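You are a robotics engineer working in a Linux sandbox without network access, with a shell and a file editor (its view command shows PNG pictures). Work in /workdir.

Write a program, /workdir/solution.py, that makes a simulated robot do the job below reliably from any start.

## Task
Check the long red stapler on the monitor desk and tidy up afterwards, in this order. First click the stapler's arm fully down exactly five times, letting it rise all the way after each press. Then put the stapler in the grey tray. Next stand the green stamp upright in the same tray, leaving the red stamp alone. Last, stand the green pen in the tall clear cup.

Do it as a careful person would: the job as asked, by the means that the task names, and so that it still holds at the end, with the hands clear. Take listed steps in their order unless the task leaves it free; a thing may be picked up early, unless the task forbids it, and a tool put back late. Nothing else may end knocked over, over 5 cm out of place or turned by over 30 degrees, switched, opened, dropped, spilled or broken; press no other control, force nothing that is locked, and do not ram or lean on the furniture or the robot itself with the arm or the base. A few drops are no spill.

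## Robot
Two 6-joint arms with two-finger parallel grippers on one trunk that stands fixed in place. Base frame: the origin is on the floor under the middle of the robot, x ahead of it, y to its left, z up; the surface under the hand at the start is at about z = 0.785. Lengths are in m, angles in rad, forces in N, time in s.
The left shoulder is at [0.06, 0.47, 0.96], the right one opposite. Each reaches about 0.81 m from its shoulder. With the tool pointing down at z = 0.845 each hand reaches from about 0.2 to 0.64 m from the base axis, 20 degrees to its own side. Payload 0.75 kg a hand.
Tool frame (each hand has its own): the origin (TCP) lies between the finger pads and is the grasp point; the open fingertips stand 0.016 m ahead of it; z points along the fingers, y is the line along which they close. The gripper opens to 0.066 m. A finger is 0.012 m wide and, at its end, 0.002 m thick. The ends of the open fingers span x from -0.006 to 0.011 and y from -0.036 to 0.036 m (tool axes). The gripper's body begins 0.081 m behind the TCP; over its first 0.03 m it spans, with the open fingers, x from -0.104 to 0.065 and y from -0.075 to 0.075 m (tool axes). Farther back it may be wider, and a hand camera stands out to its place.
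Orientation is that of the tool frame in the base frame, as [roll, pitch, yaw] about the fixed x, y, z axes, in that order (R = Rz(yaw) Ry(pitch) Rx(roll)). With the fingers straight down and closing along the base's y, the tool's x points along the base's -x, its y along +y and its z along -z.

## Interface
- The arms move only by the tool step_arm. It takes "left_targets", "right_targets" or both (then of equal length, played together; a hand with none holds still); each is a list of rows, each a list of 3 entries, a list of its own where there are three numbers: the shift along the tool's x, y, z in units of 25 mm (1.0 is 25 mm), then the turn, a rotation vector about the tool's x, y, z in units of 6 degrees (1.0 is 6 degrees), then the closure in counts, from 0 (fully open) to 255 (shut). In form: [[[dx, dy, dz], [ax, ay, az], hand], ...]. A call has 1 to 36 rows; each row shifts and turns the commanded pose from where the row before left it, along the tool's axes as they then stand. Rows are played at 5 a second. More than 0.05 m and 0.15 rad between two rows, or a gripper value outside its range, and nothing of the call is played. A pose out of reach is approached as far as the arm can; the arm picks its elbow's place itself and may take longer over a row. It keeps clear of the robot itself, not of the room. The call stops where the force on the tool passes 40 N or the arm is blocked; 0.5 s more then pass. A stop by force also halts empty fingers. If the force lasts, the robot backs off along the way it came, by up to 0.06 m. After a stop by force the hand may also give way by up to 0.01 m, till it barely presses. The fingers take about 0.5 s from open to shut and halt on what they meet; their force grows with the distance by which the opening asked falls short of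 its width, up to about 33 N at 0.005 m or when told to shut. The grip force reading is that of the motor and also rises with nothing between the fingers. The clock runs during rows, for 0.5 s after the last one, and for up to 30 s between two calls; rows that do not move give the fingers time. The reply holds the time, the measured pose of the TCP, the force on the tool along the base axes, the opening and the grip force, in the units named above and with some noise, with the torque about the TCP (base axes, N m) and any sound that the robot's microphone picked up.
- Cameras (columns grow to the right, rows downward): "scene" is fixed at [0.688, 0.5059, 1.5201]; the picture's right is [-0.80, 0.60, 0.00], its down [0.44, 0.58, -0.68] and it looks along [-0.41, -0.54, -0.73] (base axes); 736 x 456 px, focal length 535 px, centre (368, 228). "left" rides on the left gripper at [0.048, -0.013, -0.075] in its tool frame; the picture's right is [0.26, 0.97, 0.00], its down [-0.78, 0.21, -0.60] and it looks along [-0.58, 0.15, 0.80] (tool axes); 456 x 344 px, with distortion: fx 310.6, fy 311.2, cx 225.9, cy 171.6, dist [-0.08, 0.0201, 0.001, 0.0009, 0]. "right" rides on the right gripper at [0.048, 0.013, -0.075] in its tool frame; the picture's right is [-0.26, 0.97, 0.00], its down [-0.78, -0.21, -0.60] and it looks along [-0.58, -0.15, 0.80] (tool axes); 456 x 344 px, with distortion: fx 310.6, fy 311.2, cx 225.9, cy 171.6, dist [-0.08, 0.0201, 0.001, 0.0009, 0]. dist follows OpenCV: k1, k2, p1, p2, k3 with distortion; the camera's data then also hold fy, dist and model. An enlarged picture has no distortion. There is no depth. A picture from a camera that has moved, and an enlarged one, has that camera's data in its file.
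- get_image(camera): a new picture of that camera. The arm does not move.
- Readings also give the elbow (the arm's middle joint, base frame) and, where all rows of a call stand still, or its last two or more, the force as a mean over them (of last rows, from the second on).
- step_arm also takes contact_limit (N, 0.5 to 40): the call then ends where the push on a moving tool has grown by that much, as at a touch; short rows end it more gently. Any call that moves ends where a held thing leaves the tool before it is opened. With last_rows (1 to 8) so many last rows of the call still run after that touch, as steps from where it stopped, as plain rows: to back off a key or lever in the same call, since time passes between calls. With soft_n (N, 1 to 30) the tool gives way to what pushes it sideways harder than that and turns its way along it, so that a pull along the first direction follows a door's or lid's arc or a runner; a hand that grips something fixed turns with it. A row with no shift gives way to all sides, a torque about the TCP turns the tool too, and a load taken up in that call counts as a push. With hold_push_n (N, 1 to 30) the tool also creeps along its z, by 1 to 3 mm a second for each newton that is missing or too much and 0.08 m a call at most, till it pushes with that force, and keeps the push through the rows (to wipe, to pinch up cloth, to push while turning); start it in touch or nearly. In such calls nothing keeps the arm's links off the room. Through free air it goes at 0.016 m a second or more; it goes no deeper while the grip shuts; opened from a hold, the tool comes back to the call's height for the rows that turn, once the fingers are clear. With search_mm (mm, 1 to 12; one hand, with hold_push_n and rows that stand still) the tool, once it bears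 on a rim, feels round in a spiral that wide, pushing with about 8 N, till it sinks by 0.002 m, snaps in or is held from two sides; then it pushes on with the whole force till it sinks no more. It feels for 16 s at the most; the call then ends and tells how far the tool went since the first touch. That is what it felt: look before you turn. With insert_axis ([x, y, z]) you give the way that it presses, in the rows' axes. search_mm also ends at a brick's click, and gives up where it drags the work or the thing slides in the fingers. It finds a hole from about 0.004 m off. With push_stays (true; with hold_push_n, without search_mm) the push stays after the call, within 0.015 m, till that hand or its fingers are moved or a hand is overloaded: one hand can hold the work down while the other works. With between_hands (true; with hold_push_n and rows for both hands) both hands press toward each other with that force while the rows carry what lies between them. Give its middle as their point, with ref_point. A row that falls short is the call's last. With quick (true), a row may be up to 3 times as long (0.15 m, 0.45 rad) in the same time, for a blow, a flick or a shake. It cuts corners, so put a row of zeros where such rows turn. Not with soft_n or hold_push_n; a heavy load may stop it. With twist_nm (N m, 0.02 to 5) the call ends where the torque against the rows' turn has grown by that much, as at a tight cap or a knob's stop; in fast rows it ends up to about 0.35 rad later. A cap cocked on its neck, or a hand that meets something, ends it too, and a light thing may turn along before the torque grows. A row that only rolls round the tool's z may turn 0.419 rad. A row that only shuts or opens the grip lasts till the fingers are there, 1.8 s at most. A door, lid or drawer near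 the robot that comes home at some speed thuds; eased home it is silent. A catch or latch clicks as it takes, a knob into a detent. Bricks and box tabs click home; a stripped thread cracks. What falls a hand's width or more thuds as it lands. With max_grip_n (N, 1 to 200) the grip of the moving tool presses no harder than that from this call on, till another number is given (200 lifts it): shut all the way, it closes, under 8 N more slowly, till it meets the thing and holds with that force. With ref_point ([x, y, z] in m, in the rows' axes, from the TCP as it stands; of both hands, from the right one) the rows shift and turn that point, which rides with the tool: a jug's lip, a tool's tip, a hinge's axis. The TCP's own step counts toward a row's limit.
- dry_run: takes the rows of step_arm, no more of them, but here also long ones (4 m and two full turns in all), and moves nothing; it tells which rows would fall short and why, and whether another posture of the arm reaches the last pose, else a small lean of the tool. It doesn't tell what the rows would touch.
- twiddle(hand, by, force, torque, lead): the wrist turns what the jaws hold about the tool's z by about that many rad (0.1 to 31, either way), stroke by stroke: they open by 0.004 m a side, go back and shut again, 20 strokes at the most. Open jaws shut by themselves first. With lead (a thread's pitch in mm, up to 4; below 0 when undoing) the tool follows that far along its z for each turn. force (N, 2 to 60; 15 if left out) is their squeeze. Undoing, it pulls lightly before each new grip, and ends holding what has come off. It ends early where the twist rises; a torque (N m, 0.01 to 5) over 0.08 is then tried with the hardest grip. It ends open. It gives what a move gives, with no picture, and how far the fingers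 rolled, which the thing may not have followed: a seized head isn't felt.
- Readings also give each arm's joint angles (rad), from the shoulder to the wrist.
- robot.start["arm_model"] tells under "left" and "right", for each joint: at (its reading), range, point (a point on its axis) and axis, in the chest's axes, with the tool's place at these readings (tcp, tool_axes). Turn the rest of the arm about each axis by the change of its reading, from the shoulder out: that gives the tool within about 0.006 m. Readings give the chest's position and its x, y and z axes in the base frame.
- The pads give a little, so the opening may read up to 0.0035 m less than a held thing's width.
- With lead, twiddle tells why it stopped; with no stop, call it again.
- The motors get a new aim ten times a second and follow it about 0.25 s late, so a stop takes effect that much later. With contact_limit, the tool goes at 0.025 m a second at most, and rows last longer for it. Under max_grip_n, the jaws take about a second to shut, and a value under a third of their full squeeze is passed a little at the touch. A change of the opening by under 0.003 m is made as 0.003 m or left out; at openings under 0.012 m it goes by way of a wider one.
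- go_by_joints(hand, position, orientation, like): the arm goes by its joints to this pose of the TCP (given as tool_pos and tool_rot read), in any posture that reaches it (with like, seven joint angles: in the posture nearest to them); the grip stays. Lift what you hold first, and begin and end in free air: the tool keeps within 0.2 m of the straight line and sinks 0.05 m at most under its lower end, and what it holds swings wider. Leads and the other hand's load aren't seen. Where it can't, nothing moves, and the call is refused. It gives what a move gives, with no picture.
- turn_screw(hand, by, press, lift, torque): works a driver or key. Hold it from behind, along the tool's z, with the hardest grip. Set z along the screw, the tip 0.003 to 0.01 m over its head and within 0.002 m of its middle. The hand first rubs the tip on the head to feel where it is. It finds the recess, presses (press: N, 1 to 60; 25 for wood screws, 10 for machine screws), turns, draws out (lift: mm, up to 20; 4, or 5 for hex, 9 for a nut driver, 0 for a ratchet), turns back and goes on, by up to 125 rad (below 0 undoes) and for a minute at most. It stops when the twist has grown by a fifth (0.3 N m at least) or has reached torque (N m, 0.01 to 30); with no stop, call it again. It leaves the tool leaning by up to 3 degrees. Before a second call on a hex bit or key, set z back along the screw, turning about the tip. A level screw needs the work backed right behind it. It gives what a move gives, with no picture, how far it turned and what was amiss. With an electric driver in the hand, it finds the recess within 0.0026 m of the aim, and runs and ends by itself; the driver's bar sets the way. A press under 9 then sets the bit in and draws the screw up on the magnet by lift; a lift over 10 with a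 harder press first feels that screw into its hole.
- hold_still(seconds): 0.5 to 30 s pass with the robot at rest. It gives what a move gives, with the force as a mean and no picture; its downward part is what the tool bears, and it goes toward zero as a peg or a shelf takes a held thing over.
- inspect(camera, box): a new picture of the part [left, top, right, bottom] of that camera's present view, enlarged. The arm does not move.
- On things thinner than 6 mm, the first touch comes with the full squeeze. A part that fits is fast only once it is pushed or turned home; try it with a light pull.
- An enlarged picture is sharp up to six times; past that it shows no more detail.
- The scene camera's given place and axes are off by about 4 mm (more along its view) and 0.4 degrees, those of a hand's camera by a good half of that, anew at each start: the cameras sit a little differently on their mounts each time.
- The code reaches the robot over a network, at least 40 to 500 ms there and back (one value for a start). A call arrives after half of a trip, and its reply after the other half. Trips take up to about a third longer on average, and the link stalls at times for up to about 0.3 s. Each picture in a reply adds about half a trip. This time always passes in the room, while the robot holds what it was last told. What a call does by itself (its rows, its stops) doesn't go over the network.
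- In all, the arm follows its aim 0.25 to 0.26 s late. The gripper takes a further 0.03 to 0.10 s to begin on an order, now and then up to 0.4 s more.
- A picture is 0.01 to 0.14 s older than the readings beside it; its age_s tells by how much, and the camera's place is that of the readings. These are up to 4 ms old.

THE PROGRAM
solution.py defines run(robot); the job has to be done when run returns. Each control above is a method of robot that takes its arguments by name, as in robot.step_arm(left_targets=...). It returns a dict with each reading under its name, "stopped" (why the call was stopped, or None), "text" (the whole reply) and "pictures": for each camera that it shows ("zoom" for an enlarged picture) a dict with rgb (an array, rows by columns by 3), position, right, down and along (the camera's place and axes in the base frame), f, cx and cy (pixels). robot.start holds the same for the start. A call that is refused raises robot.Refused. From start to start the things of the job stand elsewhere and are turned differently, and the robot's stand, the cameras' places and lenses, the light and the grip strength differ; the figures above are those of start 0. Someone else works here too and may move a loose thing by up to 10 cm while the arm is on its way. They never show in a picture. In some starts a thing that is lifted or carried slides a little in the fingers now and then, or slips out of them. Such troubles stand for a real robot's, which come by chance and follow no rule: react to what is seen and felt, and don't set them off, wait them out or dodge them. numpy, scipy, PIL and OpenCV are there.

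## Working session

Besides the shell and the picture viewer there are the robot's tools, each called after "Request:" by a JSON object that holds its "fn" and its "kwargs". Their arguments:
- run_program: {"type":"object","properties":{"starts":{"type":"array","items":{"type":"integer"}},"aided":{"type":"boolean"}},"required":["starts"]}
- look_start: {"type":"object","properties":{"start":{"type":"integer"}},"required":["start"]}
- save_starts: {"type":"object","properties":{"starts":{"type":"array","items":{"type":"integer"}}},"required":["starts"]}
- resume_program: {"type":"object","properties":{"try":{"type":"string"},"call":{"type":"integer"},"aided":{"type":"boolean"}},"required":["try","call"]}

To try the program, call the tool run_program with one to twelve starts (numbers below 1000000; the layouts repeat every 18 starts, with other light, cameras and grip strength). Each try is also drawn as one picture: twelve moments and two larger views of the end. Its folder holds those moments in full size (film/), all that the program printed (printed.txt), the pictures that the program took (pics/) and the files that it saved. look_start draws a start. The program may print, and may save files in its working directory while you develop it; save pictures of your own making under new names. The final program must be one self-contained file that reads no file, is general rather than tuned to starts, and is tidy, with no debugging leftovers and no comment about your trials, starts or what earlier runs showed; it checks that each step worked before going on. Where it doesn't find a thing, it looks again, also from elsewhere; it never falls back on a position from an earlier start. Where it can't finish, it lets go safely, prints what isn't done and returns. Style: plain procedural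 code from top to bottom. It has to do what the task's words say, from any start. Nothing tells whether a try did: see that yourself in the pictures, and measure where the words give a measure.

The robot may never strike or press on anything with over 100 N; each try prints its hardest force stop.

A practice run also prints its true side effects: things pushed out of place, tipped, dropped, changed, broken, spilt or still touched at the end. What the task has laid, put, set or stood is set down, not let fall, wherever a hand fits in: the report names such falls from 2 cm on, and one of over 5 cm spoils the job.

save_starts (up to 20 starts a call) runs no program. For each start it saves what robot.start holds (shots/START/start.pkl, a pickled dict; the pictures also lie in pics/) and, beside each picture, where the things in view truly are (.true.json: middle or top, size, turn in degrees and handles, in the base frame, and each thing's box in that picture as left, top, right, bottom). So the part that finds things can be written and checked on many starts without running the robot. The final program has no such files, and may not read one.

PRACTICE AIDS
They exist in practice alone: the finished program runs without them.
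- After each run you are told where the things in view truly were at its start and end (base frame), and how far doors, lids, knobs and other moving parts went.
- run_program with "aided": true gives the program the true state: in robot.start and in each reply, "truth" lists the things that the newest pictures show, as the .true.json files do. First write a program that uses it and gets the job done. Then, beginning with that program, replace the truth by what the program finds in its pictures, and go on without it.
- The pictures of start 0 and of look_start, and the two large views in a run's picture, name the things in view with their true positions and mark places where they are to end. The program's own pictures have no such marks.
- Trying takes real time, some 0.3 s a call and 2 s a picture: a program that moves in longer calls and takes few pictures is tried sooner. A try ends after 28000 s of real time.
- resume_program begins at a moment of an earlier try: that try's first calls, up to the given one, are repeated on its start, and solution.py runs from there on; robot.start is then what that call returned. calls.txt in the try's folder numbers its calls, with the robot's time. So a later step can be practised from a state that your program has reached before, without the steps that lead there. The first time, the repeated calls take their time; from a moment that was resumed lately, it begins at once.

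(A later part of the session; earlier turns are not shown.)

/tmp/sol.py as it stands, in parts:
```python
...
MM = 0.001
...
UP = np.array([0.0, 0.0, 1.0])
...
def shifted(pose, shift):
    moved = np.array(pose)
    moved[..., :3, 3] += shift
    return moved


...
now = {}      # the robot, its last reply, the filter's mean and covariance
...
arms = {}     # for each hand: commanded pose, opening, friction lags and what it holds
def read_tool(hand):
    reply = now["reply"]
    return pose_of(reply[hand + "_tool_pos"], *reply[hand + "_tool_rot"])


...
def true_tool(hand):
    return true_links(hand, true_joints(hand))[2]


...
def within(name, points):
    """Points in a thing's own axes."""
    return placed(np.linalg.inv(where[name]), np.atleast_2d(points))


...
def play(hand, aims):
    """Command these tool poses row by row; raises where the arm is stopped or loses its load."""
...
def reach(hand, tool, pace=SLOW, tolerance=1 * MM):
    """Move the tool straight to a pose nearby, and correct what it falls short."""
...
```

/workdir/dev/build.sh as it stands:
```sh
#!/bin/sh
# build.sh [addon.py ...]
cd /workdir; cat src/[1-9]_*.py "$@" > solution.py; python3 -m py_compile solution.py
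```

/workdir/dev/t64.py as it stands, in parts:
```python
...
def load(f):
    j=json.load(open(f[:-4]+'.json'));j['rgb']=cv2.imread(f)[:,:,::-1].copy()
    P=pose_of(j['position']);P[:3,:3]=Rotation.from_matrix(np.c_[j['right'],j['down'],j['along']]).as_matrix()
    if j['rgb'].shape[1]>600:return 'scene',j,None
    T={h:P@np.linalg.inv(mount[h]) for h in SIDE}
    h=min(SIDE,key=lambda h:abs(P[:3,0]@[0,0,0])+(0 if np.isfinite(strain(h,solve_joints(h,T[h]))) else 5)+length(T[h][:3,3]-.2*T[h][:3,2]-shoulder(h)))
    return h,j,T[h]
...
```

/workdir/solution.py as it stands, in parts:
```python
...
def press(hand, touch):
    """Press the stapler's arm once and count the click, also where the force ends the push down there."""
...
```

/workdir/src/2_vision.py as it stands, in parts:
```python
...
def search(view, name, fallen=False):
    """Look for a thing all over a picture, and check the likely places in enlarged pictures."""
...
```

Request:
{"fn": "resume_program", "kwargs": {"try": "026_start138", "call": 72}}

```text
start 138: the program ran to its end; ended at 98 s after 0 calls; force stops 0; side effects: stapler arm is still touched; picture: runs/032_start138/film.png
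truly, at the start (base frame, m): stapler arm middle [0.461, 0.073, 0.826], turned to -0.0 degrees (shut 0.0, open 9.0); stapler middle [0.462, 0.072, 0.801], turned 132.0 degrees; scrap tray top [0.36, -0.207, 0.788], turned 108.0 degrees; passed stamp middle [0.56, -0.02, 0.82], turned -90.0 degrees; pen middle [0.305, 0.148, 0.79], turned 166.0 degrees; tall sample cup middle [0.352, 0.085, 0.828], turned 9.0 degrees; scrap tray middle [0.36, -0.207, 0.796], turned 108.0 degrees; reject stamp middle [0.53, 0.25, 0.82], turned -90.0 degrees; computer power button middle [0.627, 0.185, 0.914], slid to -0.0 (shut 0.0, open 0.004); power adapter middle [0.665, -0.095, 0.801], turned -98.0 degrees; tied cable bundle middle [0.676, 0.066, 0.799], turned -78.0 degrees
truly, at the end (base frame, m): stapler arm middle [0.46, 0.074, 0.817], turned to 9.0 degrees (shut 0.0, open 9.0); stapler middle [0.46, 0.074, 0.801], turned 133.0 degrees; scrap tray top [0.36, -0.207, 0.788], turned 108.0 degrees; passed stamp middle [0.56, -0.02, 0.82], turned -90.0 degrees; pen middle [0.305, 0.148, 0.79], turned 166.0 degrees; tall sample cup middle [0.352, 0.085, 0.828], turned 9.0 degrees; tied cable bundle middle [0.676, 0.066, 0.799], turned -78.0 degrees; power adapter middle [0.665, -0.095, 0.801], turned -98.0 degrees; reject stamp middle [0.53, 0.25, 0.82], turned -90.0 degrees; scrap tray middle [0.36, -0.207, 0.796], turned 108.0 degrees; adapter cord middle [0.717, -0.254, 0.789]; tied data lead middle [0.789, 0.282, 0.805], turned -78.0 degrees
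truly, parts that move: stapler arm turns from 0 (shut) to 9 (open) degrees: -0 at the start, -0 to 9 on the way, 9 at the end; computer power button slides from 0 (shut) to 4 (open) mm: -0 at the start, -0 to -0 on the way, -0 at the end
{'clock': 98.1, 'left_tool_pos': [0.4966, 0.0377, 0.8442], 'left_wrist_force': [-9.2, 7.5, 8.8]}
```

Request:
{"fn": "resume_program", "kwargs": {"try": "026_start138", "call": 81}}

```text
start 138: the program ran to its end; ended at 111 s after 0 calls; force stops 0; side effects: stapler arm is still touched; picture: runs/033_start138/film.png
truly, at the start (base frame, m): stapler arm middle [0.461, 0.073, 0.826], turned to -0.0 degrees (shut 0.0, open 9.0); stapler middle [0.462, 0.072, 0.801], turned 132.0 degrees; scrap tray top [0.36, -0.207, 0.788], turned 108.0 degrees; passed stamp middle [0.56, -0.02, 0.82], turned -90.0 degrees; pen middle [0.305, 0.148, 0.79], turned 166.0 degrees; tall sample cup middle [0.352, 0.085, 0.828], turned 9.0 degrees; scrap tray middle [0.36, -0.207, 0.796], turned 108.0 degrees; reject stamp middle [0.53, 0.25, 0.82], turned -90.0 degrees; computer power button middle [0.627, 0.185, 0.914], slid to -0.0 (shut 0.0, open 0.004); power adapter middle [0.665, -0.095, 0.801], turned -98.0 degrees; tied cable bundle middle [0.676, 0.066, 0.799], turned -78.0 degrees
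truly, at the end (base frame, m): stapler arm middle [0.459, 0.075, 0.817], turned to 9.0 degrees (shut 0.0, open 9.0); stapler middle [0.459, 0.075, 0.801], turned 132.0 degrees; scrap tray top [0.36, -0.207, 0.788], turned 108.0 degrees; passed stamp middle [0.56, -0.02, 0.82], turned -90.0 degrees; pen middle [0.305, 0.148, 0.79], turned 166.0 degrees; tall sample cup middle [0.352, 0.085, 0.828], turned 9.0 degrees; tied cable bundle middle [0.676, 0.066, 0.799], turned -78.0 degrees; reject stamp middle [0.53, 0.25, 0.82], turned -90.0 degrees; power adapter middle [0.665, -0.095, 0.801], turned -98.0 degrees; scrap tray middle [0.36, -0.207, 0.796], turned 108.0 degrees; adapter cord middle [0.717, -0.254, 0.789]; tied data lead middle [0.789, 0.282, 0.805], turned -78.0 degrees
truly, parts that move: stapler arm turns from 0 (shut) to 9 (open) degrees: -0 at the start, -0 to 9 on the way, 9 at the end; computer power button slides from 0 (shut) to 4 (open) mm: -0 at the start, -0 to -0 on the way, -0 at the end
{'clock': 110.5, 'left_tool_pos': [0.4933, 0.0407, 0.8446], 'left_wrist_force': [0.7, -2.6, 11.5]}
```

Request:
{"fn": "resume_program", "kwargs": {"try": "026_start138", "call": 88}}

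```text
start 138: the program ran to its end; ended at 120 s after 0 calls; force stops 0; side effects: stapler arm is still touched; picture: runs/034_start138/film.png
truly, at the start (base frame, m): stapler arm middle [0.461, 0.073, 0.826], turned to -0.0 degrees (shut 0.0, open 9.0); stapler middle [0.462, 0.072, 0.801], turned 132.0 degrees; scrap tray top [0.36, -0.207, 0.788], turned 108.0 degrees; passed stamp middle [0.56, -0.02, 0.82], turned -90.0 degrees; pen middle [0.305, 0.148, 0.79], turned 166.0 degrees; tall sample cup middle [0.352, 0.085, 0.828], turned 9.0 degrees; scrap tray middle [0.36, -0.207, 0.796], turned 108.0 degrees; reject stamp middle [0.53, 0.25, 0.82], turned -90.0 degrees; computer power button middle [0.627, 0.185, 0.914], slid to -0.0 (shut 0.0, open 0.004); power adapter middle [0.665, -0.095, 0.801], turned -98.0 degrees; tied cable bundle middle [0.676, 0.066, 0.799], turned -78.0 degrees
truly, at the end (base frame, m): stapler arm middle [0.459, 0.075, 0.818], turned to 8.1 degrees (shut 0.0, open 9.0); stapler middle [0.459, 0.075, 0.801], turned 133.0 degrees; scrap tray top [0.36, -0.207, 0.788], turned 108.0 degrees; passed stamp middle [0.56, -0.02, 0.82], turned -90.0 degrees; pen middle [0.305, 0.148, 0.79], turned 166.0 degrees; tall sample cup middle [0.352, 0.085, 0.828], turned 9.0 degrees; tied cable bundle middle [0.676, 0.066, 0.799], turned -78.0 degrees; power adapter middle [0.665, -0.095, 0.801], turned -98.0 degrees; reject stamp middle [0.53, 0.25, 0.82], turned -90.0 degrees; scrap tray middle [0.36, -0.207, 0.796], turned 108.0 degrees; adapter cord middle [0.717, -0.254, 0.789]; tied data lead middle [0.789, 0.282, 0.805], turned -78.0 degrees
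truly, parts that move: stapler arm turns from 0 (shut) to 9 (open) degrees: -0 at the start, -0 to 9 on the way, 8.1 at the end; computer power button slides from 0 (shut) to 4 (open) mm: -0 at the start, -0 to -0 on the way, -0 at the end
{'clock': 120.0, 'left_tool_pos': [0.495, 0.0375, 0.8458], 'left_wrist_force': [-1.7, 0.9, 7.5]}
```

Request:
{"fn": "resume_program", "kwargs": {"try": "026_start138", "call": 97}}

```text
start 138: the program ran to its end; ended at 132 s after 0 calls; force stops 0; side effects: stapler arm is still touched; picture: runs/035_start138/film.png
truly, at the start (base frame, m): stapler arm middle [0.461, 0.073, 0.826], turned to -0.0 degrees (shut 0.0, open 9.0); stapler middle [0.462, 0.072, 0.801], turned 132.0 degrees; scrap tray top [0.36, -0.207, 0.788], turned 108.0 degrees; passed stamp middle [0.56, -0.02, 0.82], turned -90.0 degrees; pen middle [0.305, 0.148, 0.79], turned 166.0 degrees; tall sample cup middle [0.352, 0.085, 0.828], turned 9.0 degrees; scrap tray middle [0.36, -0.207, 0.796], turned 108.0 degrees; reject stamp middle [0.53, 0.25, 0.82], turned -90.0 degrees; computer power button middle [0.627, 0.185, 0.914], slid to -0.0 (shut 0.0, open 0.004); power adapter middle [0.665, -0.095, 0.801], turned -98.0 degrees; tied cable bundle middle [0.676, 0.066, 0.799], turned -78.0 degrees
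truly, at the end (base frame, m): stapler arm middle [0.459, 0.075, 0.817], turned to 9.0 degrees (shut 0.0, open 9.0); stapler middle [0.459, 0.076, 0.801], turned 133.0 degrees; scrap tray top [0.36, -0.207, 0.788], turned 108.0 degrees; passed stamp middle [0.56, -0.02, 0.82], turned -90.0 degrees; pen middle [0.305, 0.148, 0.79], turned 166.0 degrees; tall sample cup middle [0.352, 0.085, 0.828], turned 9.0 degrees; tied cable bundle middle [0.676, 0.066, 0.799], turned -78.0 degrees; power adapter middle [0.665, -0.095, 0.801], turned -98.0 degrees; reject stamp middle [0.53, 0.25, 0.82], turned -90.0 degrees; scrap tray middle [0.36, -0.207, 0.796], turned 108.0 degrees; adapter cord middle [0.717, -0.254, 0.789]; tied data lead middle [0.789, 0.282, 0.805], turned -78.0 degrees
truly, parts that move: stapler arm turns from 0 (shut) to 9 (open) degrees: -0 at the start, -0 to 9 on the way, 9 at the end; computer power button slides from 0 (shut) to 4 (open) mm: -0 at the start, -0 to -0 on the way, -0 at the end
{'clock': 131.6, 'left_tool_pos': [0.4968, 0.0376, 0.8438], 'left_wrist_force': [-4.8, 2.2, 9.3]}
```

```bash
cd /workdir && cp dev/solution_025.py solution.py && cmp solution.py runs/026_start138/solution.py && echo restored
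```

```text
restored
```

```bash
cd /workdir && python3 - <<'EOF'
import json,glob
for f in glob.glob('shots/133/pics/000_scene.true.json'):
    j=json.load(open(f))
    print([t for t in (j if isinstance(j,list) else j.get('things',j)) if 'stapler' in str(t.get('name'))])
EOF
cat > dev/t67.py <<'EOF'
import glob,re,numpy as np
# per press: sink per extra push, final height over the run's lowest, final force
rows=[]
for f in sorted(glob.glob('runs/01[5-9]_*/log.txt')+glob.glob('runs/02[02]_*/log.txt')):
    P=[];cur=None
    for l in open(f):
        if ' press ' in l and 'touch z' in l:cur=dict(t=float(l.split()[-1]),z=[],F=[])
        elif cur is not None and re.search(r'c\d+ +z ',l):
            cur['z'].append(float(l.split()[3]));cur['F'].append(float(l.split('[')[-1].strip(' ]\n').split()[-1]))
        elif cur is not None and ' click ' in l:P.append(cur);cur=None
        elif '!!' in l:cur=None
    if not P:continue
    d=np.array([p['z'][-1]-p['t'] for p in P])
    print(f.split('/')[1],' '.join('%5.1f(%d,%.1f,%4.1fN)'%(x,len(p['z'])-2,p['z'][-2]-p['z'][-1],p['F'][-1]) for x,p in zip(d,P)),'spread %.1f'%np.ptp(d))
EOF
python3 dev/t67.py | sort -k8 -n -t' ' | awk '{print $NF, $0}' | sort -rn | cut -d' ' -f2- | head -30; python3 dev/t67.py | wc -l
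```

```text
[{'name': 'stapler arm', 'centre': [0.379, 0.089, 0.826], 'handles': [[0.378, 0.048, 0.841]], 'moves': 'turns', 'axis': [1.0, -0.02, 0.0], 'pivot': [0.38, 0.147, 0.809], 'now': -0.0, 'shut_open': [0.0, 9.0], 'box': [398, 186, 440, 236]}, {'name': 'stapler', 'centre': [0.379, 0.088, 0.801], 'size': [0.15, 0.038, 0.032], 'yaw': 89.0, 'tilt': 0, 'foot_top_z': [0.785, 0.817], 'box': [394, 199, 439, 247]}]
017_start84 -17.2(2,0.2, 8.9N) -17.0(1,0.3, 8.3N) -17.9(3,0.3,10.4N) -15.6(1,0.8, 6.9N) -16.8(1,1.2, 7.1N) spread 2.3
022_start120 -17.6(3,1.1, 8.4N) -17.5(2,0.6, 7.1N) -16.4(1,1.1, 7.1N) -16.7(2,0.1,13.8N) -16.9(1,0.4, 8.5N) spread 1.2
016_start73 -14.2(1,0.0,16.4N) -14.7(1,0.2,17.3N) -14.0(1,0.1,20.5N) -13.7(1,-0.4,20.4N) -13.6(1,-0.3,20.2N) spread 1.1
022_start123 -14.6(1,0.3,16.4N) -14.1(1,0.2,16.5N) -14.1(1,0.3,12.2N) -13.6(1,0.0,12.4N) -14.0(1,0.1,14.7N) spread 1.0
020_start102 -15.8(1,0.4, 7.7N) -15.7(1,0.2, 8.2N) -15.9(1,0.2, 8.5N) -15.7(1,0.0, 8.8N) -16.7(2,0.6, 9.2N) spread 1.0
020_start107 -13.6(1,0.3,13.7N) -13.2(1,-0.7,13.2N) -13.1(1,-0.6,14.0N) -14.0(1,0.5,14.0N) -13.4(1,-0.1,12.4N) spread 0.9
017_start86 -16.1(1,1.0, 9.4N) -16.2(2,-0.5,13.5N) -17.0(2,0.2,15.5N) -16.3(1,1.1,11.9N) -17.0(1,0.6,11.6N) spread 0.9
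017_start80 -15.5(1,0.2,17.8N) -16.1(1,0.2,17.2N) -16.0(1,0.2,21.1N) -16.4(1,0.2,18.7N) -16.0(1,1.1,14.5N) spread 0.9
016_start66 -16.4(1,0.2, 7.7N) -16.3(1,0.4,10.0N) -16.4(1,0.5, 8.1N) -17.0(3,-0.1,11.1N) -16.1(1,0.7, 8.3N) spread 0.9
015_start56 -16.7(2,1.0, 9.0N) -16.0(1,1.0,11.3N) -15.8(1,0.2,10.6N) -16.3(1,0.5,14.9N) -16.0(1,0.6,13.7N) spread 0.9
020_start112 -16.1(1,0.1,17.8N) -16.1(1,0.1,21.0N) -15.6(1,0.0,19.8N) -15.3(1,0.1,20.4N) -15.6(1,0.0,20.7N) spread 0.8
022_start124 -16.5(2,0.2,17.2N) -15.9(1,1.3,14.3N) -15.8(1,-0.1,13.1N) -15.9(1,0.4,14.0N) -16.4(1,1.3,12.2N) spread 0.7
020_start111 -14.5(1,0.0,21.7N) -15.0(1,0.0,21.3N) -14.9(1,0.1,20.7N) -14.3(1,0.0,20.0N) -14.8(1,0.0,20.4N) spread 0.7
020_start110 -14.5(1,0.4,13.5N) -13.9(1,0.1,11.8N) -13.8(1,0.2,12.4N) -14.5(1,0.5,12.1N) -14.4(1,0.4,14.5N) spread 0.7
019_start89 -13.3(1,0.1,11.6N) -13.1(1,0.0,12.5N) -13.6(1,0.3,12.1N) -13.2(1,0.1,13.3N) -12.9(1,0.1,13.6N) spread 0.7
016_start72 -18.4(3,0.3,16.1N) -17.9(1,0.4, 8.8N) -18.6(2,0.7,13.9N) -18.5(2,0.4,14.3N) -17.9(2,0.2,12.2N) spread 0.7
015_start57 -15.8(1,0.1,18.5N) -15.1(1,0.0,19.5N) -15.2(1,0.0,19.8N) -15.3(1,0.1,19.2N) -15.3(1,0.1,21.7N) spread 0.7
022_start122 -16.1(2,0.2,17.2N) -16.4(1,0.7,14.5N) -15.9(1,0.2,14.7N) -16.1(1,-0.2,14.1N) -16.5(1,1.3,11.9N) spread 0.6
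022_start113 -14.9(1,0.0,20.7N) -15.5(1,0.0,20.9N) -15.2(1,0.1,21.5N) -15.0(1,0.0,21.2N) -15.2(1,-0.1,17.2N) spread 0.6
017_start83 -16.1(1,0.2,15.8N) -16.1(1,0.2,19.5N) -15.9(1,0.2,18.3N) -15.5(1,0.2,19.1N) -15.7(1,0.3,19.6N) spread 0.6
016_start76 -16.9(1,1.2,13.7N) -16.7(1,1.1,15.0N) -16.7(2,-0.2,17.6N) -16.9(1,0.1,16.4N) -16.3(1,1.2,13.6N) spread 0.6
016_start69 -15.4(1,0.0,13.3N) -15.7(1,0.1,14.6N) -15.1(1,0.7,12.3N) -15.1(1,0.4,11.9N) -15.1(1,0.1,13.0N) spread 0.6
022_start118 -16.2(1,0.6,15.4N) -16.3(1,0.2,16.3N) -16.2(1,0.2,18.4N) -15.8(1,0.1,10.2N) -16.2(1,0.1,16.3N) spread 0.5
022_start115 -15.3(1,0.1,14.2N) -15.8(1,0.2,14.4N) -15.6(1,0.1,13.1N) -15.4(1,0.1,13.1N) -15.4(1,0.2,16.9N) spread 0.5
020_start103 -14.0(1,0.0,12.4N) -13.9(1,0.2,12.2N) -14.1(1,0.5, 9.4N) -13.7(1,-0.2,11.3N) -14.2(1,0.3,14.4N) spread 0.5
017_start87 -14.8(1,0.3,12.8N) -14.9(1,0.2,14.5N) -14.4(1,0.2,12.6N) -14.4(1,0.4,13.3N) -14.5(1,0.1,13.5N) spread 0.5
017_start81 -17.3(1,0.1,17.5N) -16.8(1,0.1,17.0N) -16.8(1,0.7,14.8N) -16.8(1,0.7,18.7N) -16.8(1,0.1,16.9N) spread 0.5
016_start74 -15.7(1,1.0,13.6N) -15.4(1,0.5,10.4N) -15.5(1,0.2,11.5N) -15.2(1,0.2,12.2N) -15.6(1,0.4,14.0N) spread 0.5
016_start71 -13.9(1,0.1,11.9N) -13.7(1,-0.1,12.6N) -13.6(1,0.0,12.8N) -14.1(1,0.7, 9.4N) -13.9(1,0.0,10.9N) spread 0.5
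016_start68 -16.4(2,0.0,14.6N) -15.9(1,0.1,14.9N) -16.0(1,0.1,12.5N) -16.1(1,0.4,14.8N) -16.2(1,1.2,15.2N) spread 0.5
61
```

```bash
cd /workdir && cat > dev/x_press.py <<'EOF'

# ---- experiment: true arm angle against push depth
def _angle():
    return next((t['now'] for t in now['reply'].get('truth', []) if t['name'] == 'stapler arm'), np.nan)
def _note(hand, bottom, tag):
    t = true_tool(hand)
    with open('press.txt', 'a') as f:
        print(tag, hand, '%.2f %.2f' % ((t[2, 3] - bottom[2, 3]) * 1e3, (arms[hand]['aim'][2, 3] - read_tool(hand)[2, 3]) * 1e3),
              *now['reply'][hand + '_wrist_force'], _angle(), *np.round(within('stapler', t[:3, 3] + .016 * t[:3, 2])[0, :2] * 1e3, 1), file=f)
def push_to_stop(hand, bottom):
    _note(hand, bottom, 'T')
    lags = arms[hand]["lags"].copy()
    reach(hand, shifted(bottom, -5 * MM * UP), tolerance=1)
    arms[hand]["lags"] = lags
    _note(hand, bottom, 'R')
    for _ in range(7):
        if now['reply'][hand + '_wrist_force'][2] > 22 or true_tool(hand)[2, 3] - bottom[2, 3] < -8 * MM:
            break
        play(hand, [shifted(arms[hand]["aim"], -k * MM * UP) for k in (2, 4, 4)])
        _note(hand, bottom, 'P')
def tidy(name):
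    pass
EOF
dev/build.sh dev/x_press.py
```

```text
(no output)
```

Request:
{"fn": "run_program", "kwargs": {"starts": [138,120,84,102,66,73,89,103,72,86], "aided": true}}

```text
start 138: the program ran to its end; ended at 174 s after 139 calls; force stops 0; side effects: none; picture: runs/036_start138/film.png
truly, at the start (base frame, m): stapler arm middle [0.461, 0.073, 0.826], turned to -0.0 degrees (shut 0.0, open 9.0); stapler middle [0.462, 0.072, 0.801], turned 132.0 degrees; scrap tray top [0.36, -0.207, 0.788], turned 108.0 degrees; passed stamp middle [0.56, -0.02, 0.82], turned -90.0 degrees; pen middle [0.305, 0.148, 0.79], turned 166.0 degrees; tall sample cup middle [0.352, 0.085, 0.828], turned 9.0 degrees; scrap tray middle [0.36, -0.207, 0.796], turned 108.0 degrees; reject stamp middle [0.53, 0.25, 0.82], turned -90.0 degrees; computer power button middle [0.627, 0.185, 0.914], slid to -0.0 (shut 0.0, open 0.004); power adapter middle [0.665, -0.095, 0.801], turned -98.0 degrees; tied cable bundle middle [0.676, 0.066, 0.799], turned -78.0 degrees
truly, at the end (base frame, m): stapler arm middle [0.507, 0.138, 0.826], turned to -0.0 degrees (shut 0.0, open 9.0); stapler middle [0.507, 0.137, 0.801], turned 102.0 degrees; scrap tray top [0.36, -0.207, 0.788], turned 108.0 degrees; passed stamp middle [0.56, -0.02, 0.82], turned -90.0 degrees; pen middle [0.305, 0.148, 0.79], turned 166.0 degrees; tall sample cup middle [0.352, 0.085, 0.828], turned 9.0 degrees; scrap tray middle [0.36, -0.207, 0.796], turned 108.0 degrees; reject stamp middle [0.53, 0.25, 0.82], turned -90.0 degrees; computer power button middle [0.627, 0.185, 0.914], slid to -0.0 (shut 0.0, open 0.004); computer monitor middle [0.735, 0.485, 1.062], turned -90.0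 degrees
truly, parts that move: stapler arm turns from 0 (shut) to 9 (open) degrees: -0 at the start, -0 to 9 on the way, -0 at the end; computer power button slides from 0 (shut) to 4 (open) mm: -0 at the start, -0 to -0 on the way, -0 at the end
Trouble: the stapler is not seen with its arm up.
All done.

start 120: the program ran to its end; ended at 176 s after 137 calls; force stops 0; side effects: none; picture: runs/036_start120/film.png
truly, at the start (base frame, m): stapler arm middle [0.461, 0.073, 0.826], turned to -0.0 degrees (shut 0.0, open 9.0); stapler middle [0.462, 0.072, 0.801], turned 132.0 degrees; scrap tray top [0.36, -0.207, 0.788], turned 108.0 degrees; passed stamp middle [0.56, -0.02, 0.82], turned -90.0 degrees; pen middle [0.305, 0.148, 0.79], turned 165.0 degrees; tall sample cup middle [0.352, 0.085, 0.828], turned 9.0 degrees; scrap tray middle [0.36, -0.207, 0.796], turned 108.0 degrees; computer power button middle [0.627, 0.185, 0.914], slid to -0.0 (shut 0.0, open 0.004); reject stamp middle [0.53, 0.25, 0.82], turned -90.0 degrees
truly, at the end (base frame, m): stapler arm middle [0.449, 0.003, 0.826], turned to -0.0 degrees (shut 0.0, open 9.0); stapler middle [0.45, 0.003, 0.801], turned 157.0 degrees; scrap tray top [0.36, -0.207, 0.788], turned 108.0 degrees; passed stamp middle [0.56, -0.02, 0.82], turned -90.0 degrees; pen middle [0.305, 0.148, 0.79], turned 165.0 degrees; tall sample cup middle [0.352, 0.085, 0.828], turned 9.0 degrees; scrap tray middle [0.36, -0.207, 0.796], turned 108.0 degrees; reject stamp middle [0.53, 0.25, 0.82], turned -90.0 degrees
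truly, parts that move: stapler arm turns from 0 (shut) to 9 (open) degrees: -0 at the start, -0 to 9 on the way, -0 at the end; computer power button slides from 0 (shut) to 4 (open) mm: -0 at the start, -0 to -0 on the way, -0 at the end
Trouble: the stapler is not seen with its arm up.
All done.

start 84: the program ran to its end; ended at 181 s after 116 calls; force stops 0; side effects: none; picture: runs/036_start84/film.png
truly, at the start (base frame, m): stapler arm middle [0.461, 0.073, 0.826], turned to -0.0 degrees (shut 0.0, open 9.0); stapler middle [0.462, 0.072, 0.801], turned 132.0 degrees; scrap tray top [0.36, -0.207, 0.788], turned 108.0 degrees; passed stamp middle [0.56, -0.02, 0.82], turned -90.0 degrees; pen middle [0.305, 0.148, 0.79], turned 166.0 degrees; tall sample cup middle [0.352, 0.085, 0.828], turned 9.0 degrees; scrap tray middle [0.36, -0.207, 0.796], turned 108.0 degrees; computer power button middle [0.627, 0.185, 0.914], slid to -0.0 (shut 0.0, open 0.004); reject stamp middle [0.53, 0.25, 0.82], turned -90.0 degrees; power adapter middle [0.665, -0.095, 0.801], turned -98.0 degrees
truly, at the end (base frame, m): stapler arm middle [0.459, 0.075, 0.826], turned to -0.0 degrees (shut 0.0, open 9.0); stapler middle [0.46, 0.074, 0.801], turned 133.0 degrees; scrap tray top [0.36, -0.207, 0.788], turned 108.0 degrees; passed stamp middle [0.56, -0.02, 0.82], turned -90.0 degrees; pen middle [0.305, 0.148, 0.79], turned 166.0 degrees; tall sample cup middle [0.352, 0.085, 0.828], turned 9.0 degrees; scrap tray middle [0.36, -0.207, 0.796], turned 108.0 degrees; reject stamp middle [0.53, 0.25, 0.82], turned -90.0 degrees; computer power button middle [0.627, 0.185, 0.914], slid to -0.0 (shut 0.0, open 0.004)
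truly, parts that move: stapler arm turns from 0 (shut) to 9 (open) degrees: -0 at the start, -0 to 9 on the way, -0 at the end; computer power button slides from 0 (shut) to 4 (open) mm: -0 at the start, -0 to -0 on the way, -0 at the end; die plug knob slides from 0 (shut) to 35 (open) mm: 0 at the start, 0 to 0 on the way, 0 at the end
All done.

start 102: the program ran to its end; ended at 181 s after 138 calls; force stops 0; side effects: none; picture: runs/036_start102/film.png
truly, at the start (base frame, m): stapler arm middle [0.461, 0.073, 0.826], turned to -0.0 degrees (shut 0.0, open 9.0); stapler middle [0.462, 0.072, 0.801], turned 132.0 degrees; scrap tray top [0.36, -0.207, 0.788], turned 108.0 degrees; passed stamp middle [0.56, -0.02, 0.82], turned -90.0 degrees; pen middle [0.305, 0.148, 0.79], turned 165.0 degrees; tall sample cup middle [0.352, 0.085, 0.828], turned 9.0 degrees; scrap tray middle [0.36, -0.207, 0.796], turned 108.0 degrees; reject stamp middle [0.53, 0.25, 0.82], turned -90.0 degrees; computer power button middle [0.627, 0.185, 0.914], slid to -0.0 (shut 0.0, open 0.004)
truly, at the end (base frame, m): stapler arm middle [0.486, 0.141, 0.826], turned to -0.0 degrees (shut 0.0, open 9.0); stapler middle [0.487, 0.14, 0.801], turned 119.0 degrees; scrap tray top [0.36, -0.207, 0.788], turned 108.0 degrees; passed stamp middle [0.56, -0.02, 0.82], turned -90.0 degrees; pen middle [0.305, 0.148, 0.79], turned 165.0 degrees; tall sample cup middle [0.352, 0.085, 0.828], turned 9.0 degrees; scrap tray middle [0.36, -0.207, 0.796], turned 108.0 degrees; reject stamp middle [0.53, 0.25, 0.82], turned -90.0 degrees; die plug knob middle [0.513, -0.544, 1.052], slid to 0.0 (shut 0.0, open 0.035); computer power button middle [0.627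, 0.185, 0.914], slid to -0.0 (shut 0.0, open 0.004); computer monitor middle [0.735, 0.485, 1.062], turned -90.0 degrees
truly, parts that move: stapler arm turns from 0 (shut) to 9 (open) degrees: -0 at the start, -0 to 9 on the way, -0 at the end; computer power button slides from 0 (shut) to 4 (open) mm: -0 at the start, -0 to -0 on the way, -0 at the end; die plug knob slides from 0 (shut) to 35 (open) mm: 0 at the start, 0 to 0 on the way, 0 at the end
Trouble: the stapler is not seen with its arm up.
All done.

start 66: the program ran to its end; ended at 167 s after 113 calls; force stops 0; side effects: none; picture: runs/036_start66/film.png
truly, at the start (base frame, m): stapler arm middle [0.461, 0.073, 0.826], turned to -0.0 degrees (shut 0.0, open 9.0); stapler middle [0.462, 0.072, 0.801], turned 132.0 degrees; scrap tray top [0.36, -0.207, 0.788], turned 108.0 degrees; passed stamp middle [0.56, -0.02, 0.82], turned -90.0 degrees; pen middle [0.305, 0.148, 0.79], turned 165.0 degrees; tall sample cup middle [0.352, 0.085, 0.828], turned 9.0 degrees; scrap tray middle [0.36, -0.207, 0.796], turned 108.0 degrees; computer power button middle [0.627, 0.185, 0.914], slid to -0.0 (shut 0.0, open 0.004); reject stamp middle [0.53, 0.25, 0.82], turned -90.0 degrees; power adapter middle [0.665, -0.095, 0.801], turned -98.0 degrees
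truly, at the end (base frame, m): stapler arm middle [0.462, 0.072, 0.826], turned to -0.0 degrees (shut 0.0, open 9.0); stapler middle [0.463, 0.071, 0.801], turned 133.0 degrees; scrap tray top [0.36, -0.207, 0.788], turned 108.0 degrees; passed stamp middle [0.56, -0.02, 0.82], turned -90.0 degrees; pen middle [0.305, 0.148, 0.79], turned 165.0 degrees; tall sample cup middle [0.352, 0.085, 0.828], turned 9.0 degrees; scrap tray middle [0.36, -0.207, 0.796], turned 108.0 degrees; reject stamp middle [0.53, 0.25, 0.82], turned -90.0 degrees; computer power button middle [0.627, 0.185, 0.914], slid to -0.0 (shut 0.0, open 0.004)
truly, parts that move: stapler arm turns from 0 (shut) to 9 (open) degrees: -0 at the start, -0 to 9 on the way, -0 at the end; computer power button slides from 0 (shut) to 4 (open) mm: -0 at the start, -0 to -0 on the way, -0 at the end
All done.

start 73: the program ran to its end; ended at 186 s after 142 calls; force stops 2, the hardest at 40 N; side effects: none; picture: runs/036_start73/film.png
truly, at the start (base frame, m): stapler arm middle [0.474, 0.143, 0.826], turned to -0.0 degrees (shut 0.0, open 9.0); stapler middle [0.474, 0.144, 0.801], turned -107.0 degrees; scrap tray top [0.359, -0.178, 0.788], turned -41.0 degrees; passed stamp middle [0.56, 0.03, 0.82], turned -90.0 degrees; pen middle [0.308, 0.183, 0.79], turned -131.0 degrees; tall sample cup middle [0.419, 0.267, 0.828], turned 56.0 degrees; scrap tray middle [0.359, -0.178, 0.796], turned -41.0 degrees; reject stamp middle [0.53, 0.3, 0.82], turned -90.0 degrees; computer power button middle [0.627, 0.235, 0.914], slid to -0.0 (shut 0.0, open 0.004)
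truly, at the end (base frame, m): stapler arm middle [0.376, 0.107, 0.826], turned to -0.0 degrees (shut 0.0, open 9.0); stapler middle [0.377, 0.108, 0.801], turned -130.0 degrees; scrap tray top [0.359, -0.178, 0.788], turned -41.0 degrees; passed stamp middle [0.56, 0.03, 0.82], turned -90.0 degrees; pen middle [0.308, 0.183, 0.79], turned -131.0 degrees; tall sample cup middle [0.419, 0.267, 0.828], turned 56.0 degrees; scrap tray middle [0.359, -0.178, 0.796], turned -41.0 degrees; reject stamp middle [0.53, 0.3, 0.82], turned -90.0 degrees
truly, parts that move: stapler arm turns from 0 (shut) to 9 (open) degrees: -0 at the start, -0 to 9 on the way, -0 at the end; computer power button slides from 0 (shut) to 4 (open) mm: -0 at the start, -0 to -0 on the way, -0 at the end; die plug knob slides from 0 (shut) to 35 (open) mm: 0 at the start, 0 to 0 on the way, 0 at the end; melt flow tester start button slides from 0 (shut) to 4 (open) mm: -0 at the start, -0 to -0 on the way, -0 at the end
Trouble: the stapler is not seen with its arm up.
Trouble: the left arm was stopped: stopped in row 3 (left hand): the force on the tool passed its limit at 40 N (the readings are from after the stop); the commanded pose is now the measured one.
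Trouble: the left arm was stopped: stopped in row 3 (left hand): the force on the tool passed its limit at 40 N (the readings are from after the stop); the commanded pose is now the measured one.
All done.

start 89: the program ran to its end; ended at 160 s after 111 calls; force stops 0; side effects: none; picture: runs/036_start89/film.png
truly, at the start (base frame, m): stapler arm middle [0.453, 0.013, 0.826], turned to -0.0 degrees (shut 0.0, open 9.0); stapler middle [0.454, 0.012, 0.801], turned 141.0 degrees; scrap tray top [0.416, -0.195, 0.788], turned 47.0 degrees; passed stamp middle [0.56, -0.02, 0.82], turned -90.0 degrees; pen middle [0.289, 0.035, 0.79], turned 80.0 degrees; tall sample cup middle [0.41, 0.122, 0.828], turned -59.0 degrees; scrap tray middle [0.416, -0.195, 0.796], turned 47.0 degrees; reject stamp middle [0.53, 0.25, 0.82], turned -90.0 degrees; computer power button middle [0.627, 0.185, 0.914], slid to -0.0 (shut 0.0, open 0.004); power adapter middle [0.665, -0.095, 0.801], turned -98.0 degrees
truly, at the end (base frame, m): stapler arm middle [0.458, 0.019, 0.826], turned to -0.0 degrees (shut 0.0, open 9.0); stapler middle [0.459, 0.018, 0.801], turned 145.0 degrees; scrap tray top [0.416, -0.195, 0.788], turned 47.0 degrees; passed stamp middle [0.56, -0.02, 0.82], turned -90.0 degrees; pen middle [0.289, 0.035, 0.79], turned 80.0 degrees; tall sample cup middle [0.41, 0.122, 0.828], turned -59.0 degrees; scrap tray middle [0.416, -0.195, 0.796], turned 47.0 degrees; reject stamp middle [0.53, 0.25, 0.82], turned -90.0 degrees; computer power button middle [0.627, 0.185, 0.914], slid to -0.0 (shut 0.0, open 0.004)
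truly, parts that move: stapler arm turns from 0 (shut) to 9 (open) degrees: -0 at the start, -0 to 9 on the way, -0 at the end; computer power button slides from 0 (shut) to 4 (open) mm: -0 at the start, -0 to -0 on the way, -0 at the end
All done.

start 103: the program ran to its end; ended at 185 s after 144 calls; force stops 0; side effects: none; picture: runs/036_start103/film.png
truly, at the start (base frame, m): stapler arm middle [0.492, 0.096, 0.826], turned to -0.0 degrees (shut 0.0, open 9.0); stapler middle [0.493, 0.096, 0.801], turned -169.0 degrees; scrap tray top [0.357, -0.247, 0.788], turned -105.0 degrees; passed stamp middle [0.56, -0.02, 0.82], turned -90.0 degrees; pen middle [0.304, 0.117, 0.79], turned 164.0 degrees; tall sample cup middle [0.46, 0.236, 0.828], turned -139.0 degrees; scrap tray middle [0.357, -0.247, 0.796], turned -105.0 degrees; reject stamp middle [0.53, 0.25, 0.82], turned -90.0 degrees; computer power button middle [0.627, 0.185, 0.914], slid to -0.0 (shut 0.0, open 0.004)
truly, at the end (base frame, m): stapler arm middle [0.545, 0.063, 0.826], turned to -0.0 degrees (shut 0.0, open 9.0); stapler middle [0.547, 0.063, 0.801], turned -162.0 degrees; scrap tray top [0.357, -0.247, 0.788], turned -105.0 degrees; passed stamp middle [0.56, -0.02, 0.82], turned -90.0 degrees; pen middle [0.304, 0.117, 0.79], turned 164.0 degrees; tall sample cup middle [0.46, 0.236, 0.828], turned -139.0 degrees; scrap tray middle [0.357, -0.247, 0.796], turned -105.0 degrees; reject stamp middle [0.53, 0.25, 0.82], turned -90.0 degrees; computer power button middle [0.627, 0.185, 0.914], slid to -0.0 (shut 0.0, open 0.004)
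truly, parts that move: stapler arm turns from 0 (shut) to 9 (open) degrees: -0 at the start, -0 to 9 on the way, -0 at the end; computer power button slides from 0 (shut) to 4 (open) mm: -0 at the start, -0 to -0 on the way, -0 at the end; die plug knob slides from 0 (shut) to 35 (open) mm: 0 at the start, 0 to 0 on the way, 0 at the end; right desk outlet switch turns from 0 (shut) to 24 (open) degrees: 24 at the start, 24 to 24 on the way, 24 at the end; left desk outlet switch turns from 0 (shut) to 24 (open) degrees: 24 at the start, 24 to 24 on the way, 24 at the end
Trouble: the stapler is not seen with its arm up.
All done.

start 72: the program ran to its end; ended at 187 s after 115 calls; force stops 0; side effects: none; picture: runs/036_start72/film.png
truly, at the start (base frame, m): stapler arm middle [0.43, 0.045, 0.826], turned to -0.0 degrees (shut 0.0, open 9.0); stapler middle [0.431, 0.045, 0.801], turned -166.0 degrees; scrap tray top [0.316, -0.136, 0.788], turned 102.0 degrees; passed stamp middle [0.56, 0.03, 0.82], turned -90.0 degrees; pen middle [0.431, 0.227, 0.79], turned -89.0 degrees; tall sample cup middle [0.383, 0.149, 0.828], turned -108.0 degrees; scrap tray middle [0.316, -0.136, 0.796], turned 102.0 degrees; computer power button middle [0.627, 0.235, 0.914], slid to -0.0 (shut 0.0, open 0.004); reject stamp middle [0.53, 0.3, 0.82], turned -90.0 degrees; tied cable bundle middle [0.676, 0.116, 0.799], turned -78.0 degrees
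truly, at the end (base frame, m): stapler arm middle [0.431, 0.042, 0.826], turned to -0.0 degrees (shut 0.0, open 9.0); stapler middle [0.433, 0.043, 0.801], turned -167.0 degrees; scrap tray top [0.316, -0.136, 0.788], turned 102.0 degrees; passed stamp middle [0.56, 0.03, 0.82], turned -90.0 degrees; pen middle [0.431, 0.227, 0.79], turned -89.0 degrees; tall sample cup middle [0.383, 0.149, 0.828], turned -108.0 degrees; scrap tray middle [0.316, -0.136, 0.796], turned 102.0 degrees; reject stamp middle [0.53, 0.3, 0.82], turned -90.0 degrees; computer power button middle [0.627, 0.235, 0.914], slid to -0.0 (shut 0.0, open 0.004)
truly, parts that move: stapler arm turns from 0 (shut) to 9 (open) degrees: -0 at the start, -0 to 9 on the way, -0 at the end; computer power button slides from 0 (shut) to 4 (open) mm: -0 at the start, -0 to -0 on the way, -0 at the end; die plug knob slides from 0 (shut) to 35 (open) mm: 0 at the start, 0 to 0 on the way, 0 at the end; melt flow tester start button slides from 0 (shut) to 4 (open) mm: -0 at the start, -0 to -0 on the way, -0 at the end
All done.

start 86: the program ran to its end; ended at 182 s after 136 calls; force stops 1, the hardest at 40 N; side effects: none; picture: runs/036_start86/film.png
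truly, at the start (base frame, m): stapler arm middle [0.488, -0.045, 0.826], turned to -0.0 degrees (shut 0.0, open 9.0); stapler middle [0.487, -0.045, 0.801], turned -5.0 degrees; scrap tray top [0.428, -0.201, 0.788], turned 165.0 degrees; passed stamp middle [0.61, 0.03, 0.82], turned -90.0 degrees; pen middle [0.326, 0.099, 0.79], turned -89.0 degrees; tall sample cup middle [0.489, 0.235, 0.828], turned 0.0 degrees; scrap tray middle [0.428, -0.201, 0.796], turned 165.0 degrees; reject stamp middle [0.58, 0.3, 0.82], turned -90.0 degrees
truly, at the end (base frame, m): stapler arm middle [0.489, 0.033, 0.826], turned to -0.0 degrees (shut 0.0, open 9.0); stapler middle [0.488, 0.032, 0.801], turned 39.0 degrees; scrap tray top [0.428, -0.201, 0.788], turned 165.0 degrees; passed stamp middle [0.61, 0.03, 0.82], turned -90.0 degrees; pen middle [0.326, 0.099, 0.79], turned -89.0 degrees; tall sample cup middle [0.489, 0.235, 0.828], turned 0.0 degrees; scrap tray middle [0.428, -0.201, 0.796], turned 165.0 degrees; die plug knob middle [0.563, -0.494, 1.052], slid to 0.0 (shut 0.0, open 0.035)
truly, parts that move: stapler arm turns from 0 (shut) to 9 (open) degrees: -0 at the start, -0 to 9 on the way, -0 at the end; die plug knob slides from 0 (shut) to 35 (open) mm: 0 at the start, 0 to 0 on the way, 0 at the end; computer power button slides from 0 (shut) to 4 (open) mm: -0 at the start, -0 to -0 on the way, -0 at the end; melt flow tester start button slides from 0 (shut) to 4 (open) mm: -0 at the start, -0 to -0 on the way, -0 at the end
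Trouble: the stapler is not seen with its arm up.
Trouble: the left arm was stopped: stopped in row 3 (left hand): the force on the tool passed its limit at 40 N (the readings are from after the stop); the commanded pose is now the measured one.
All done.
```

```bash
cd /workdir && cp dev/solution_025.py solution.py; cat > dev/t68.py <<'EOF'
import glob,sys,numpy as np
def load(pat):
    out=[]
    for f in sorted(glob.glob(f'runs/{pat}_*/press.txt')):
        for l in open(f):
            w=l.split()
            if w[0]=='T':out.append((f.split('/')[1][9:],w[1],[]))
            else:out[-1][2].append([float(x) for x in w[2:]])
    return [(a,h,np.array(r)) for a,h,r in out if r]
if __name__=='__main__':
  for a,h,r in load(sys.argv[1]):
    full=np.argmax(r[:,5]>=8.95) if (r[:,5]>=8.95).any() else -1
    print('%4s %s full@%d h%5.1f'%(a,h[0],full,r[0,0]),'sink',' '.join('%4.1f'%x for x in -np.diff(r[:,0])).ljust(34),'| Fz',' '.join('%2.0f'%x for x in r[:,4]).ljust(23),'| Fxy',' '.join('%2.0f'%x for x in np.hypot(r[:,2],r[:,3])).ljust(23),'| a0 %.1f'%r[0,5])
EOF
python3 dev/t68.py 036
```

```text
 102 l full@0 h  0.3 sink  0.2  0.2  0.3  0.2  0.4           | Fz 10 12 16 17 21 22       | Fxy  3  2 11  5  9 11       | a0 9.0
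 102 l full@0 h  0.3 sink  0.6  0.3  0.4  0.4 -0.1  0.3  0.5 | Fz  6  9 11 13 17 17 20 23 | Fxy 22 10  6 11  4  7  1  7 | a0 9.0
 102 l full@0 h  0.3 sink  0.5 -0.0  0.3  0.3  0.6  0.4      | Fz  6 10 12 14 16 19 23    | Fxy 22 12  1  4  5  6 11    | a0 9.0
 102 l full@1 h  1.2 sink  1.3  0.3  0.2  0.3  0.3 -0.0  0.5 | Fz  8  8 12 14 16 18 20 22 | Fxy  9  9  6  4  4  2  1  4 | a0 8.3
 102 l full@0 h  0.5 sink  0.7 -0.0  0.3  0.3  0.2  0.5      | Fz  6 10 12 13 17 19 22    | Fxy 20  8  8  7  8  2 10    | a0 9.0
 103 l full@0 h  2.1 sink  0.5  0.3  0.3  0.5  0.2  0.5 -0.0 | Fz  8  8 10 11 12 14 16 17 | Fxy 21 17 20  6 16  4  7 13 | a0 9.0
 103 l full@1 h  2.7 sink  1.1  0.2  0.4  0.1  0.5  0.4  0.2 | Fz  8 10 10 11 13 15 16 17 | Fxy  8  4  4 20  9  9  8  3 | a0 8.5
 103 l full@1 h  2.6 sink  0.7  0.5  0.3  0.2  0.3  0.2  0.4 | Fz  9 10 10 13 15 17 17 18 | Fxy  4  3  1  7 13  6  6  4 | a0 8.7
 103 l full@1 h  2.6 sink  0.9  0.3  0.3  0.2  0.5  0.3  0.4 | Fz  8  8 10 12 14 13 16 17 | Fxy 20 16 14 17  8  9  9 13 | a0 8.7
 103 l full@0 h  2.3 sink  0.6  0.4  0.2  0.5  0.2  0.4  0.4 | Fz  8 10 12 14 15 16 18 20 | Fxy 18 12 17 13 14 16 16 15 | a0 9.0
 120 l full@-1 h -1.2 sink  3.4  3.7                          | Fz  2  3  4                | Fxy 19 15 17                | a0 -0.0
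 120 r full@2 h  0.8 sink  2.1  0.5  0.1  0.2  0.2  0.4  0.1 | Fz  6  6  9 10 14 16 18 19 | Fxy 19 16 14  3  9  1  2  2 | a0 7.6
 120 r full@2 h  1.3 sink  2.3  1.1 -0.5  0.5  0.1  0.3 -0.1 | Fz  8  9 11 14 15 17 20 21 | Fxy  5  2  2  3  7 10  3  4 | a0 7.4
 120 r full@1 h  2.0 sink  3.7  0.1  0.1 -0.1  0.4  0.1  0.2 | Fz  8  9 12 14 16 17 19 21 | Fxy  2  7  4  2  3  3  4  9 | a0 7.0
 120 r full@2 h  3.5 sink  3.7  1.6  0.2  0.1 -0.1  0.5  0.0 | Fz  7  9 10 10 15 16 18 20 | Fxy  4  4  2 23 10 15 17  1 | a0 6.1
 138 l full@1 h -0.6 sink  1.0  0.4  0.1  0.6  0.5 -0.0  0.3 | Fz  6  8  9 11 14 15 17 18 | Fxy 20 12 16  7  5  2  5  7 | a0 8.7
 138 l full@1 h  0.6 sink  1.8  0.1  0.6  0.2  0.6 -0.1  0.3 | Fz  8 12 13 15 17 20 21 23 | Fxy  1  7  1  6  3  6  6  6 | a0 8.2
 138 l full@2 h  1.6 sink  2.6  1.0  0.1  0.6  0.3  0.5  0.2 | Fz  5  6  8 10 12 13 15 18 | Fxy 17 15  8 10  9  7 11 11 | a0 7.2
 138 l full@1 h  0.4 sink  1.8  0.4  0.1  0.5  0.2  0.1  0.3 | Fz  9  9 12 14 16 18 20 22 | Fxy  5  2  7  6  6  1  2  3 | a0 8.0
 138 l full@0 h -1.1 sink  0.2  0.4  0.1  0.4  0.6  0.1  0.3 | Fz  7  8 10 13 14 17 19 20 | Fxy 18  8 12 13 12  5  8  6 | a0 9.0
  66 l full@1 h  2.0 sink  2.6  0.3  0.6 -0.1  0.5  0.3 -0.0 | Fz  6  6  9 12 14 16 18 20 | Fxy 18 16 14  8 16  3  8  5 | a0 7.5
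  66 l full@0 h -0.4 sink  0.3  0.2  0.3  0.5  0.2  0.1  0.2 | Fz  6  8  9 12 14 17 18 20 | Fxy 22 15  9  7  2  9  7  8 | a0 9.0
  66 l full@0 h -0.4 sink  0.3  0.2  0.4  0.3  0.2  0.5 -0.1 | Fz  5  8 11 14 15 17 19 22 | Fxy 20 13 11  6  9  8  9  1 | a0 9.0
  66 l full@2 h  3.0 sink  3.6  0.6 -0.0  0.2  0.2  0.3  0.2 | Fz  7  8 11 13 16 17 18 21 | Fxy  9  2  2  5  9  2 14  5 | a0 7.0
  66 l full@0 h -0.0 sink  0.4  0.3  0.4 -0.0  0.4 -0.0  0.3 | Fz  9 11 14 16 18 19 22 24 | Fxy  0  3  5  2  4  9  8  3 | a0 9.0
  72 l full@1 h -0.0 sink  2.1  0.0  0.5  0.1  0.4  0.3      | Fz  8 10 12 17 17 20 23    | Fxy  2  2  2 12  1  7  9    | a0 7.9
  72 l full@1 h  0.3 sink  2.5  0.4  0.5 -0.1  0.4  0.1  0.1 | Fz  7  8 12 14 16 17 20 22 | Fxy  4  9  2  6  1  4  2  7 | a0 7.7
  72 l full@1 h  0.1 sink  2.1  0.1  0.5  0.2  0.2  0.3  0.2 | Fz  9 10 13 15 18 18 20 22 | Fxy  1  2  7  8  9  7 12  4 | a0 7.9
  72 l full@1 h  0.6 sink  2.8  0.2 -0.1  0.4  0.3  0.2  0.3 | Fz  9  9 14 15 18 19 20 22 | Fxy  4  5  5  5  5  9 10  3 | a0 7.5
  72 l full@1 h -0.8 sink  1.3  0.1  0.4  0.3  0.4  0.1 -0.1 | Fz  7 10 11 14 18 20 21 22 | Fxy  9 13  1  5  7 10  6 24 | a0 8.5
  73 l full@0 h  0.4 sink  0.1 -0.0                          | Fz 15 21 25                | Fxy  9  4  2                | a0 9.0
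  73 l full@0 h  1.2 sink  0.2 -0.1                          | Fz 17 20 23                | Fxy  3  4  1                | a0 9.0
  73 l full@0 h  0.9 sink  0.1  0.2 -0.0                     | Fz 12 19 21 28             | Fxy  3  6  6  2             | a0 9.0
  73 l full@0 h  1.0 sink -0.0                               | Fz 14 21                   | Fxy  1  0                   | a0 9.0
  73 l full@0 h  1.2 sink  0.2 -0.1                          | Fz 13 16 20                | Fxy  2  7  5                | a0 9.0
  84 l full@2 h  1.6 sink  2.4  1.0  0.7  0.2  0.3 -0.0  0.3 | Fz  6  6  8 11 12 15 16 18 | Fxy 16 10 16  1  2  8  5 11 | a0 7.4
  84 l full@1 h -0.5 sink  0.9  0.1  0.3 -0.0  0.6  0.4 -0.0 | Fz  5  7 10 12 15 15 18 21 | Fxy 20 23 15  6  8  8 10 12 | a0 8.8
  84 l full@1 h  0.8 sink  2.0 -0.1  0.7  0.3  0.3  0.3  0.3 | Fz  5  7  9 12 13 16 17 19 | Fxy 20 17 21 14  9  1  4 14 | a0 8.0
  84 l full@1 h -0.1 sink  1.0  0.2  0.6  0.1  0.2  0.5  0.1 | Fz  5  8 11 12 15 16 20 21 | Fxy 18 12 11  4  2  1  1  5 | a0 8.6
  84 l full@1 h -0.5 sink  0.5  0.4  0.2  0.2  0.4  0.4  0.2 | Fz  5  9  8 12 15 17 19 20 | Fxy 20 10 23 17 11  9 15 13 | a0 8.9
  86 r full@-1 h -4.5 sink  4.1                               | Fz  5  5                   | Fxy  5  3                   | a0 -0.0
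  86 l full@1 h  1.9 sink  2.0 -0.1  0.1  0.2  0.3 -0.1      | Fz  9 12 15 16 19 20 22    | Fxy  8  2  3  4  2  2  3    | a0 7.9
  86 l full@0 h -0.5 sink -0.3  0.2  0.3  0.1 -0.0  0.1      | Fz 11 14 16 18 19 20 22    | Fxy  1  8  7  7  6  2 12    | a0 9.0
  86 l full@1 h  2.3 sink  2.9 -0.1 -0.0 -0.0  0.4 -0.0 -0.0 | Fz  8 11 15 16 17 20 22 23 | Fxy  8  6  5  6  2  1  5  1 | a0 7.5
  86 l full@2 h  2.9 sink  3.5  0.2  0.1  0.2  0.1  0.3      | Fz  9  9 13 14 16 19 20    | Fxy  2  6  9  6  5 11  2    | a0 7.0
  89 r full@0 h  2.4 sink  0.2  0.3  0.4 -0.2  0.3  0.1  0.1 | Fz 10 12 14 17 18 19 21 22 | Fxy  3  5  8 11 14  4 10 12 | a0 9.0
  89 r full@0 h  2.2 sink  0.1  0.3  0.0  0.1  0.4 -0.1  0.1 | Fz 11 12 15 15 18 20 22 23 | Fxy  4  1  5  4 10  6  1 16 | a0 9.0
  89 r full@0 h  2.4 sink  0.2  0.4 -0.0  0.2  0.1  0.1 -0.1 | Fz 11 12 14 17 18 20 22 23 | Fxy  4  3  1  4  6 11 13 12 | a0 9.0
  89 r full@0 h  2.4 sink  0.1  0.4  0.3  0.3  0.1 -0.0  0.1 | Fz 11 12 16 17 19 20 21 24 | Fxy  0  3  6  3  5 11  6  6 | a0 9.0
  89 r full@0 h  2.3 sink  0.0  0.3  0.2  0.3  0.1 -0.0  0.0 | Fz 10 12 12 15 17 18 20 21 | Fxy  4  5  8  8 10 17 19 11 | a0 9.0
```

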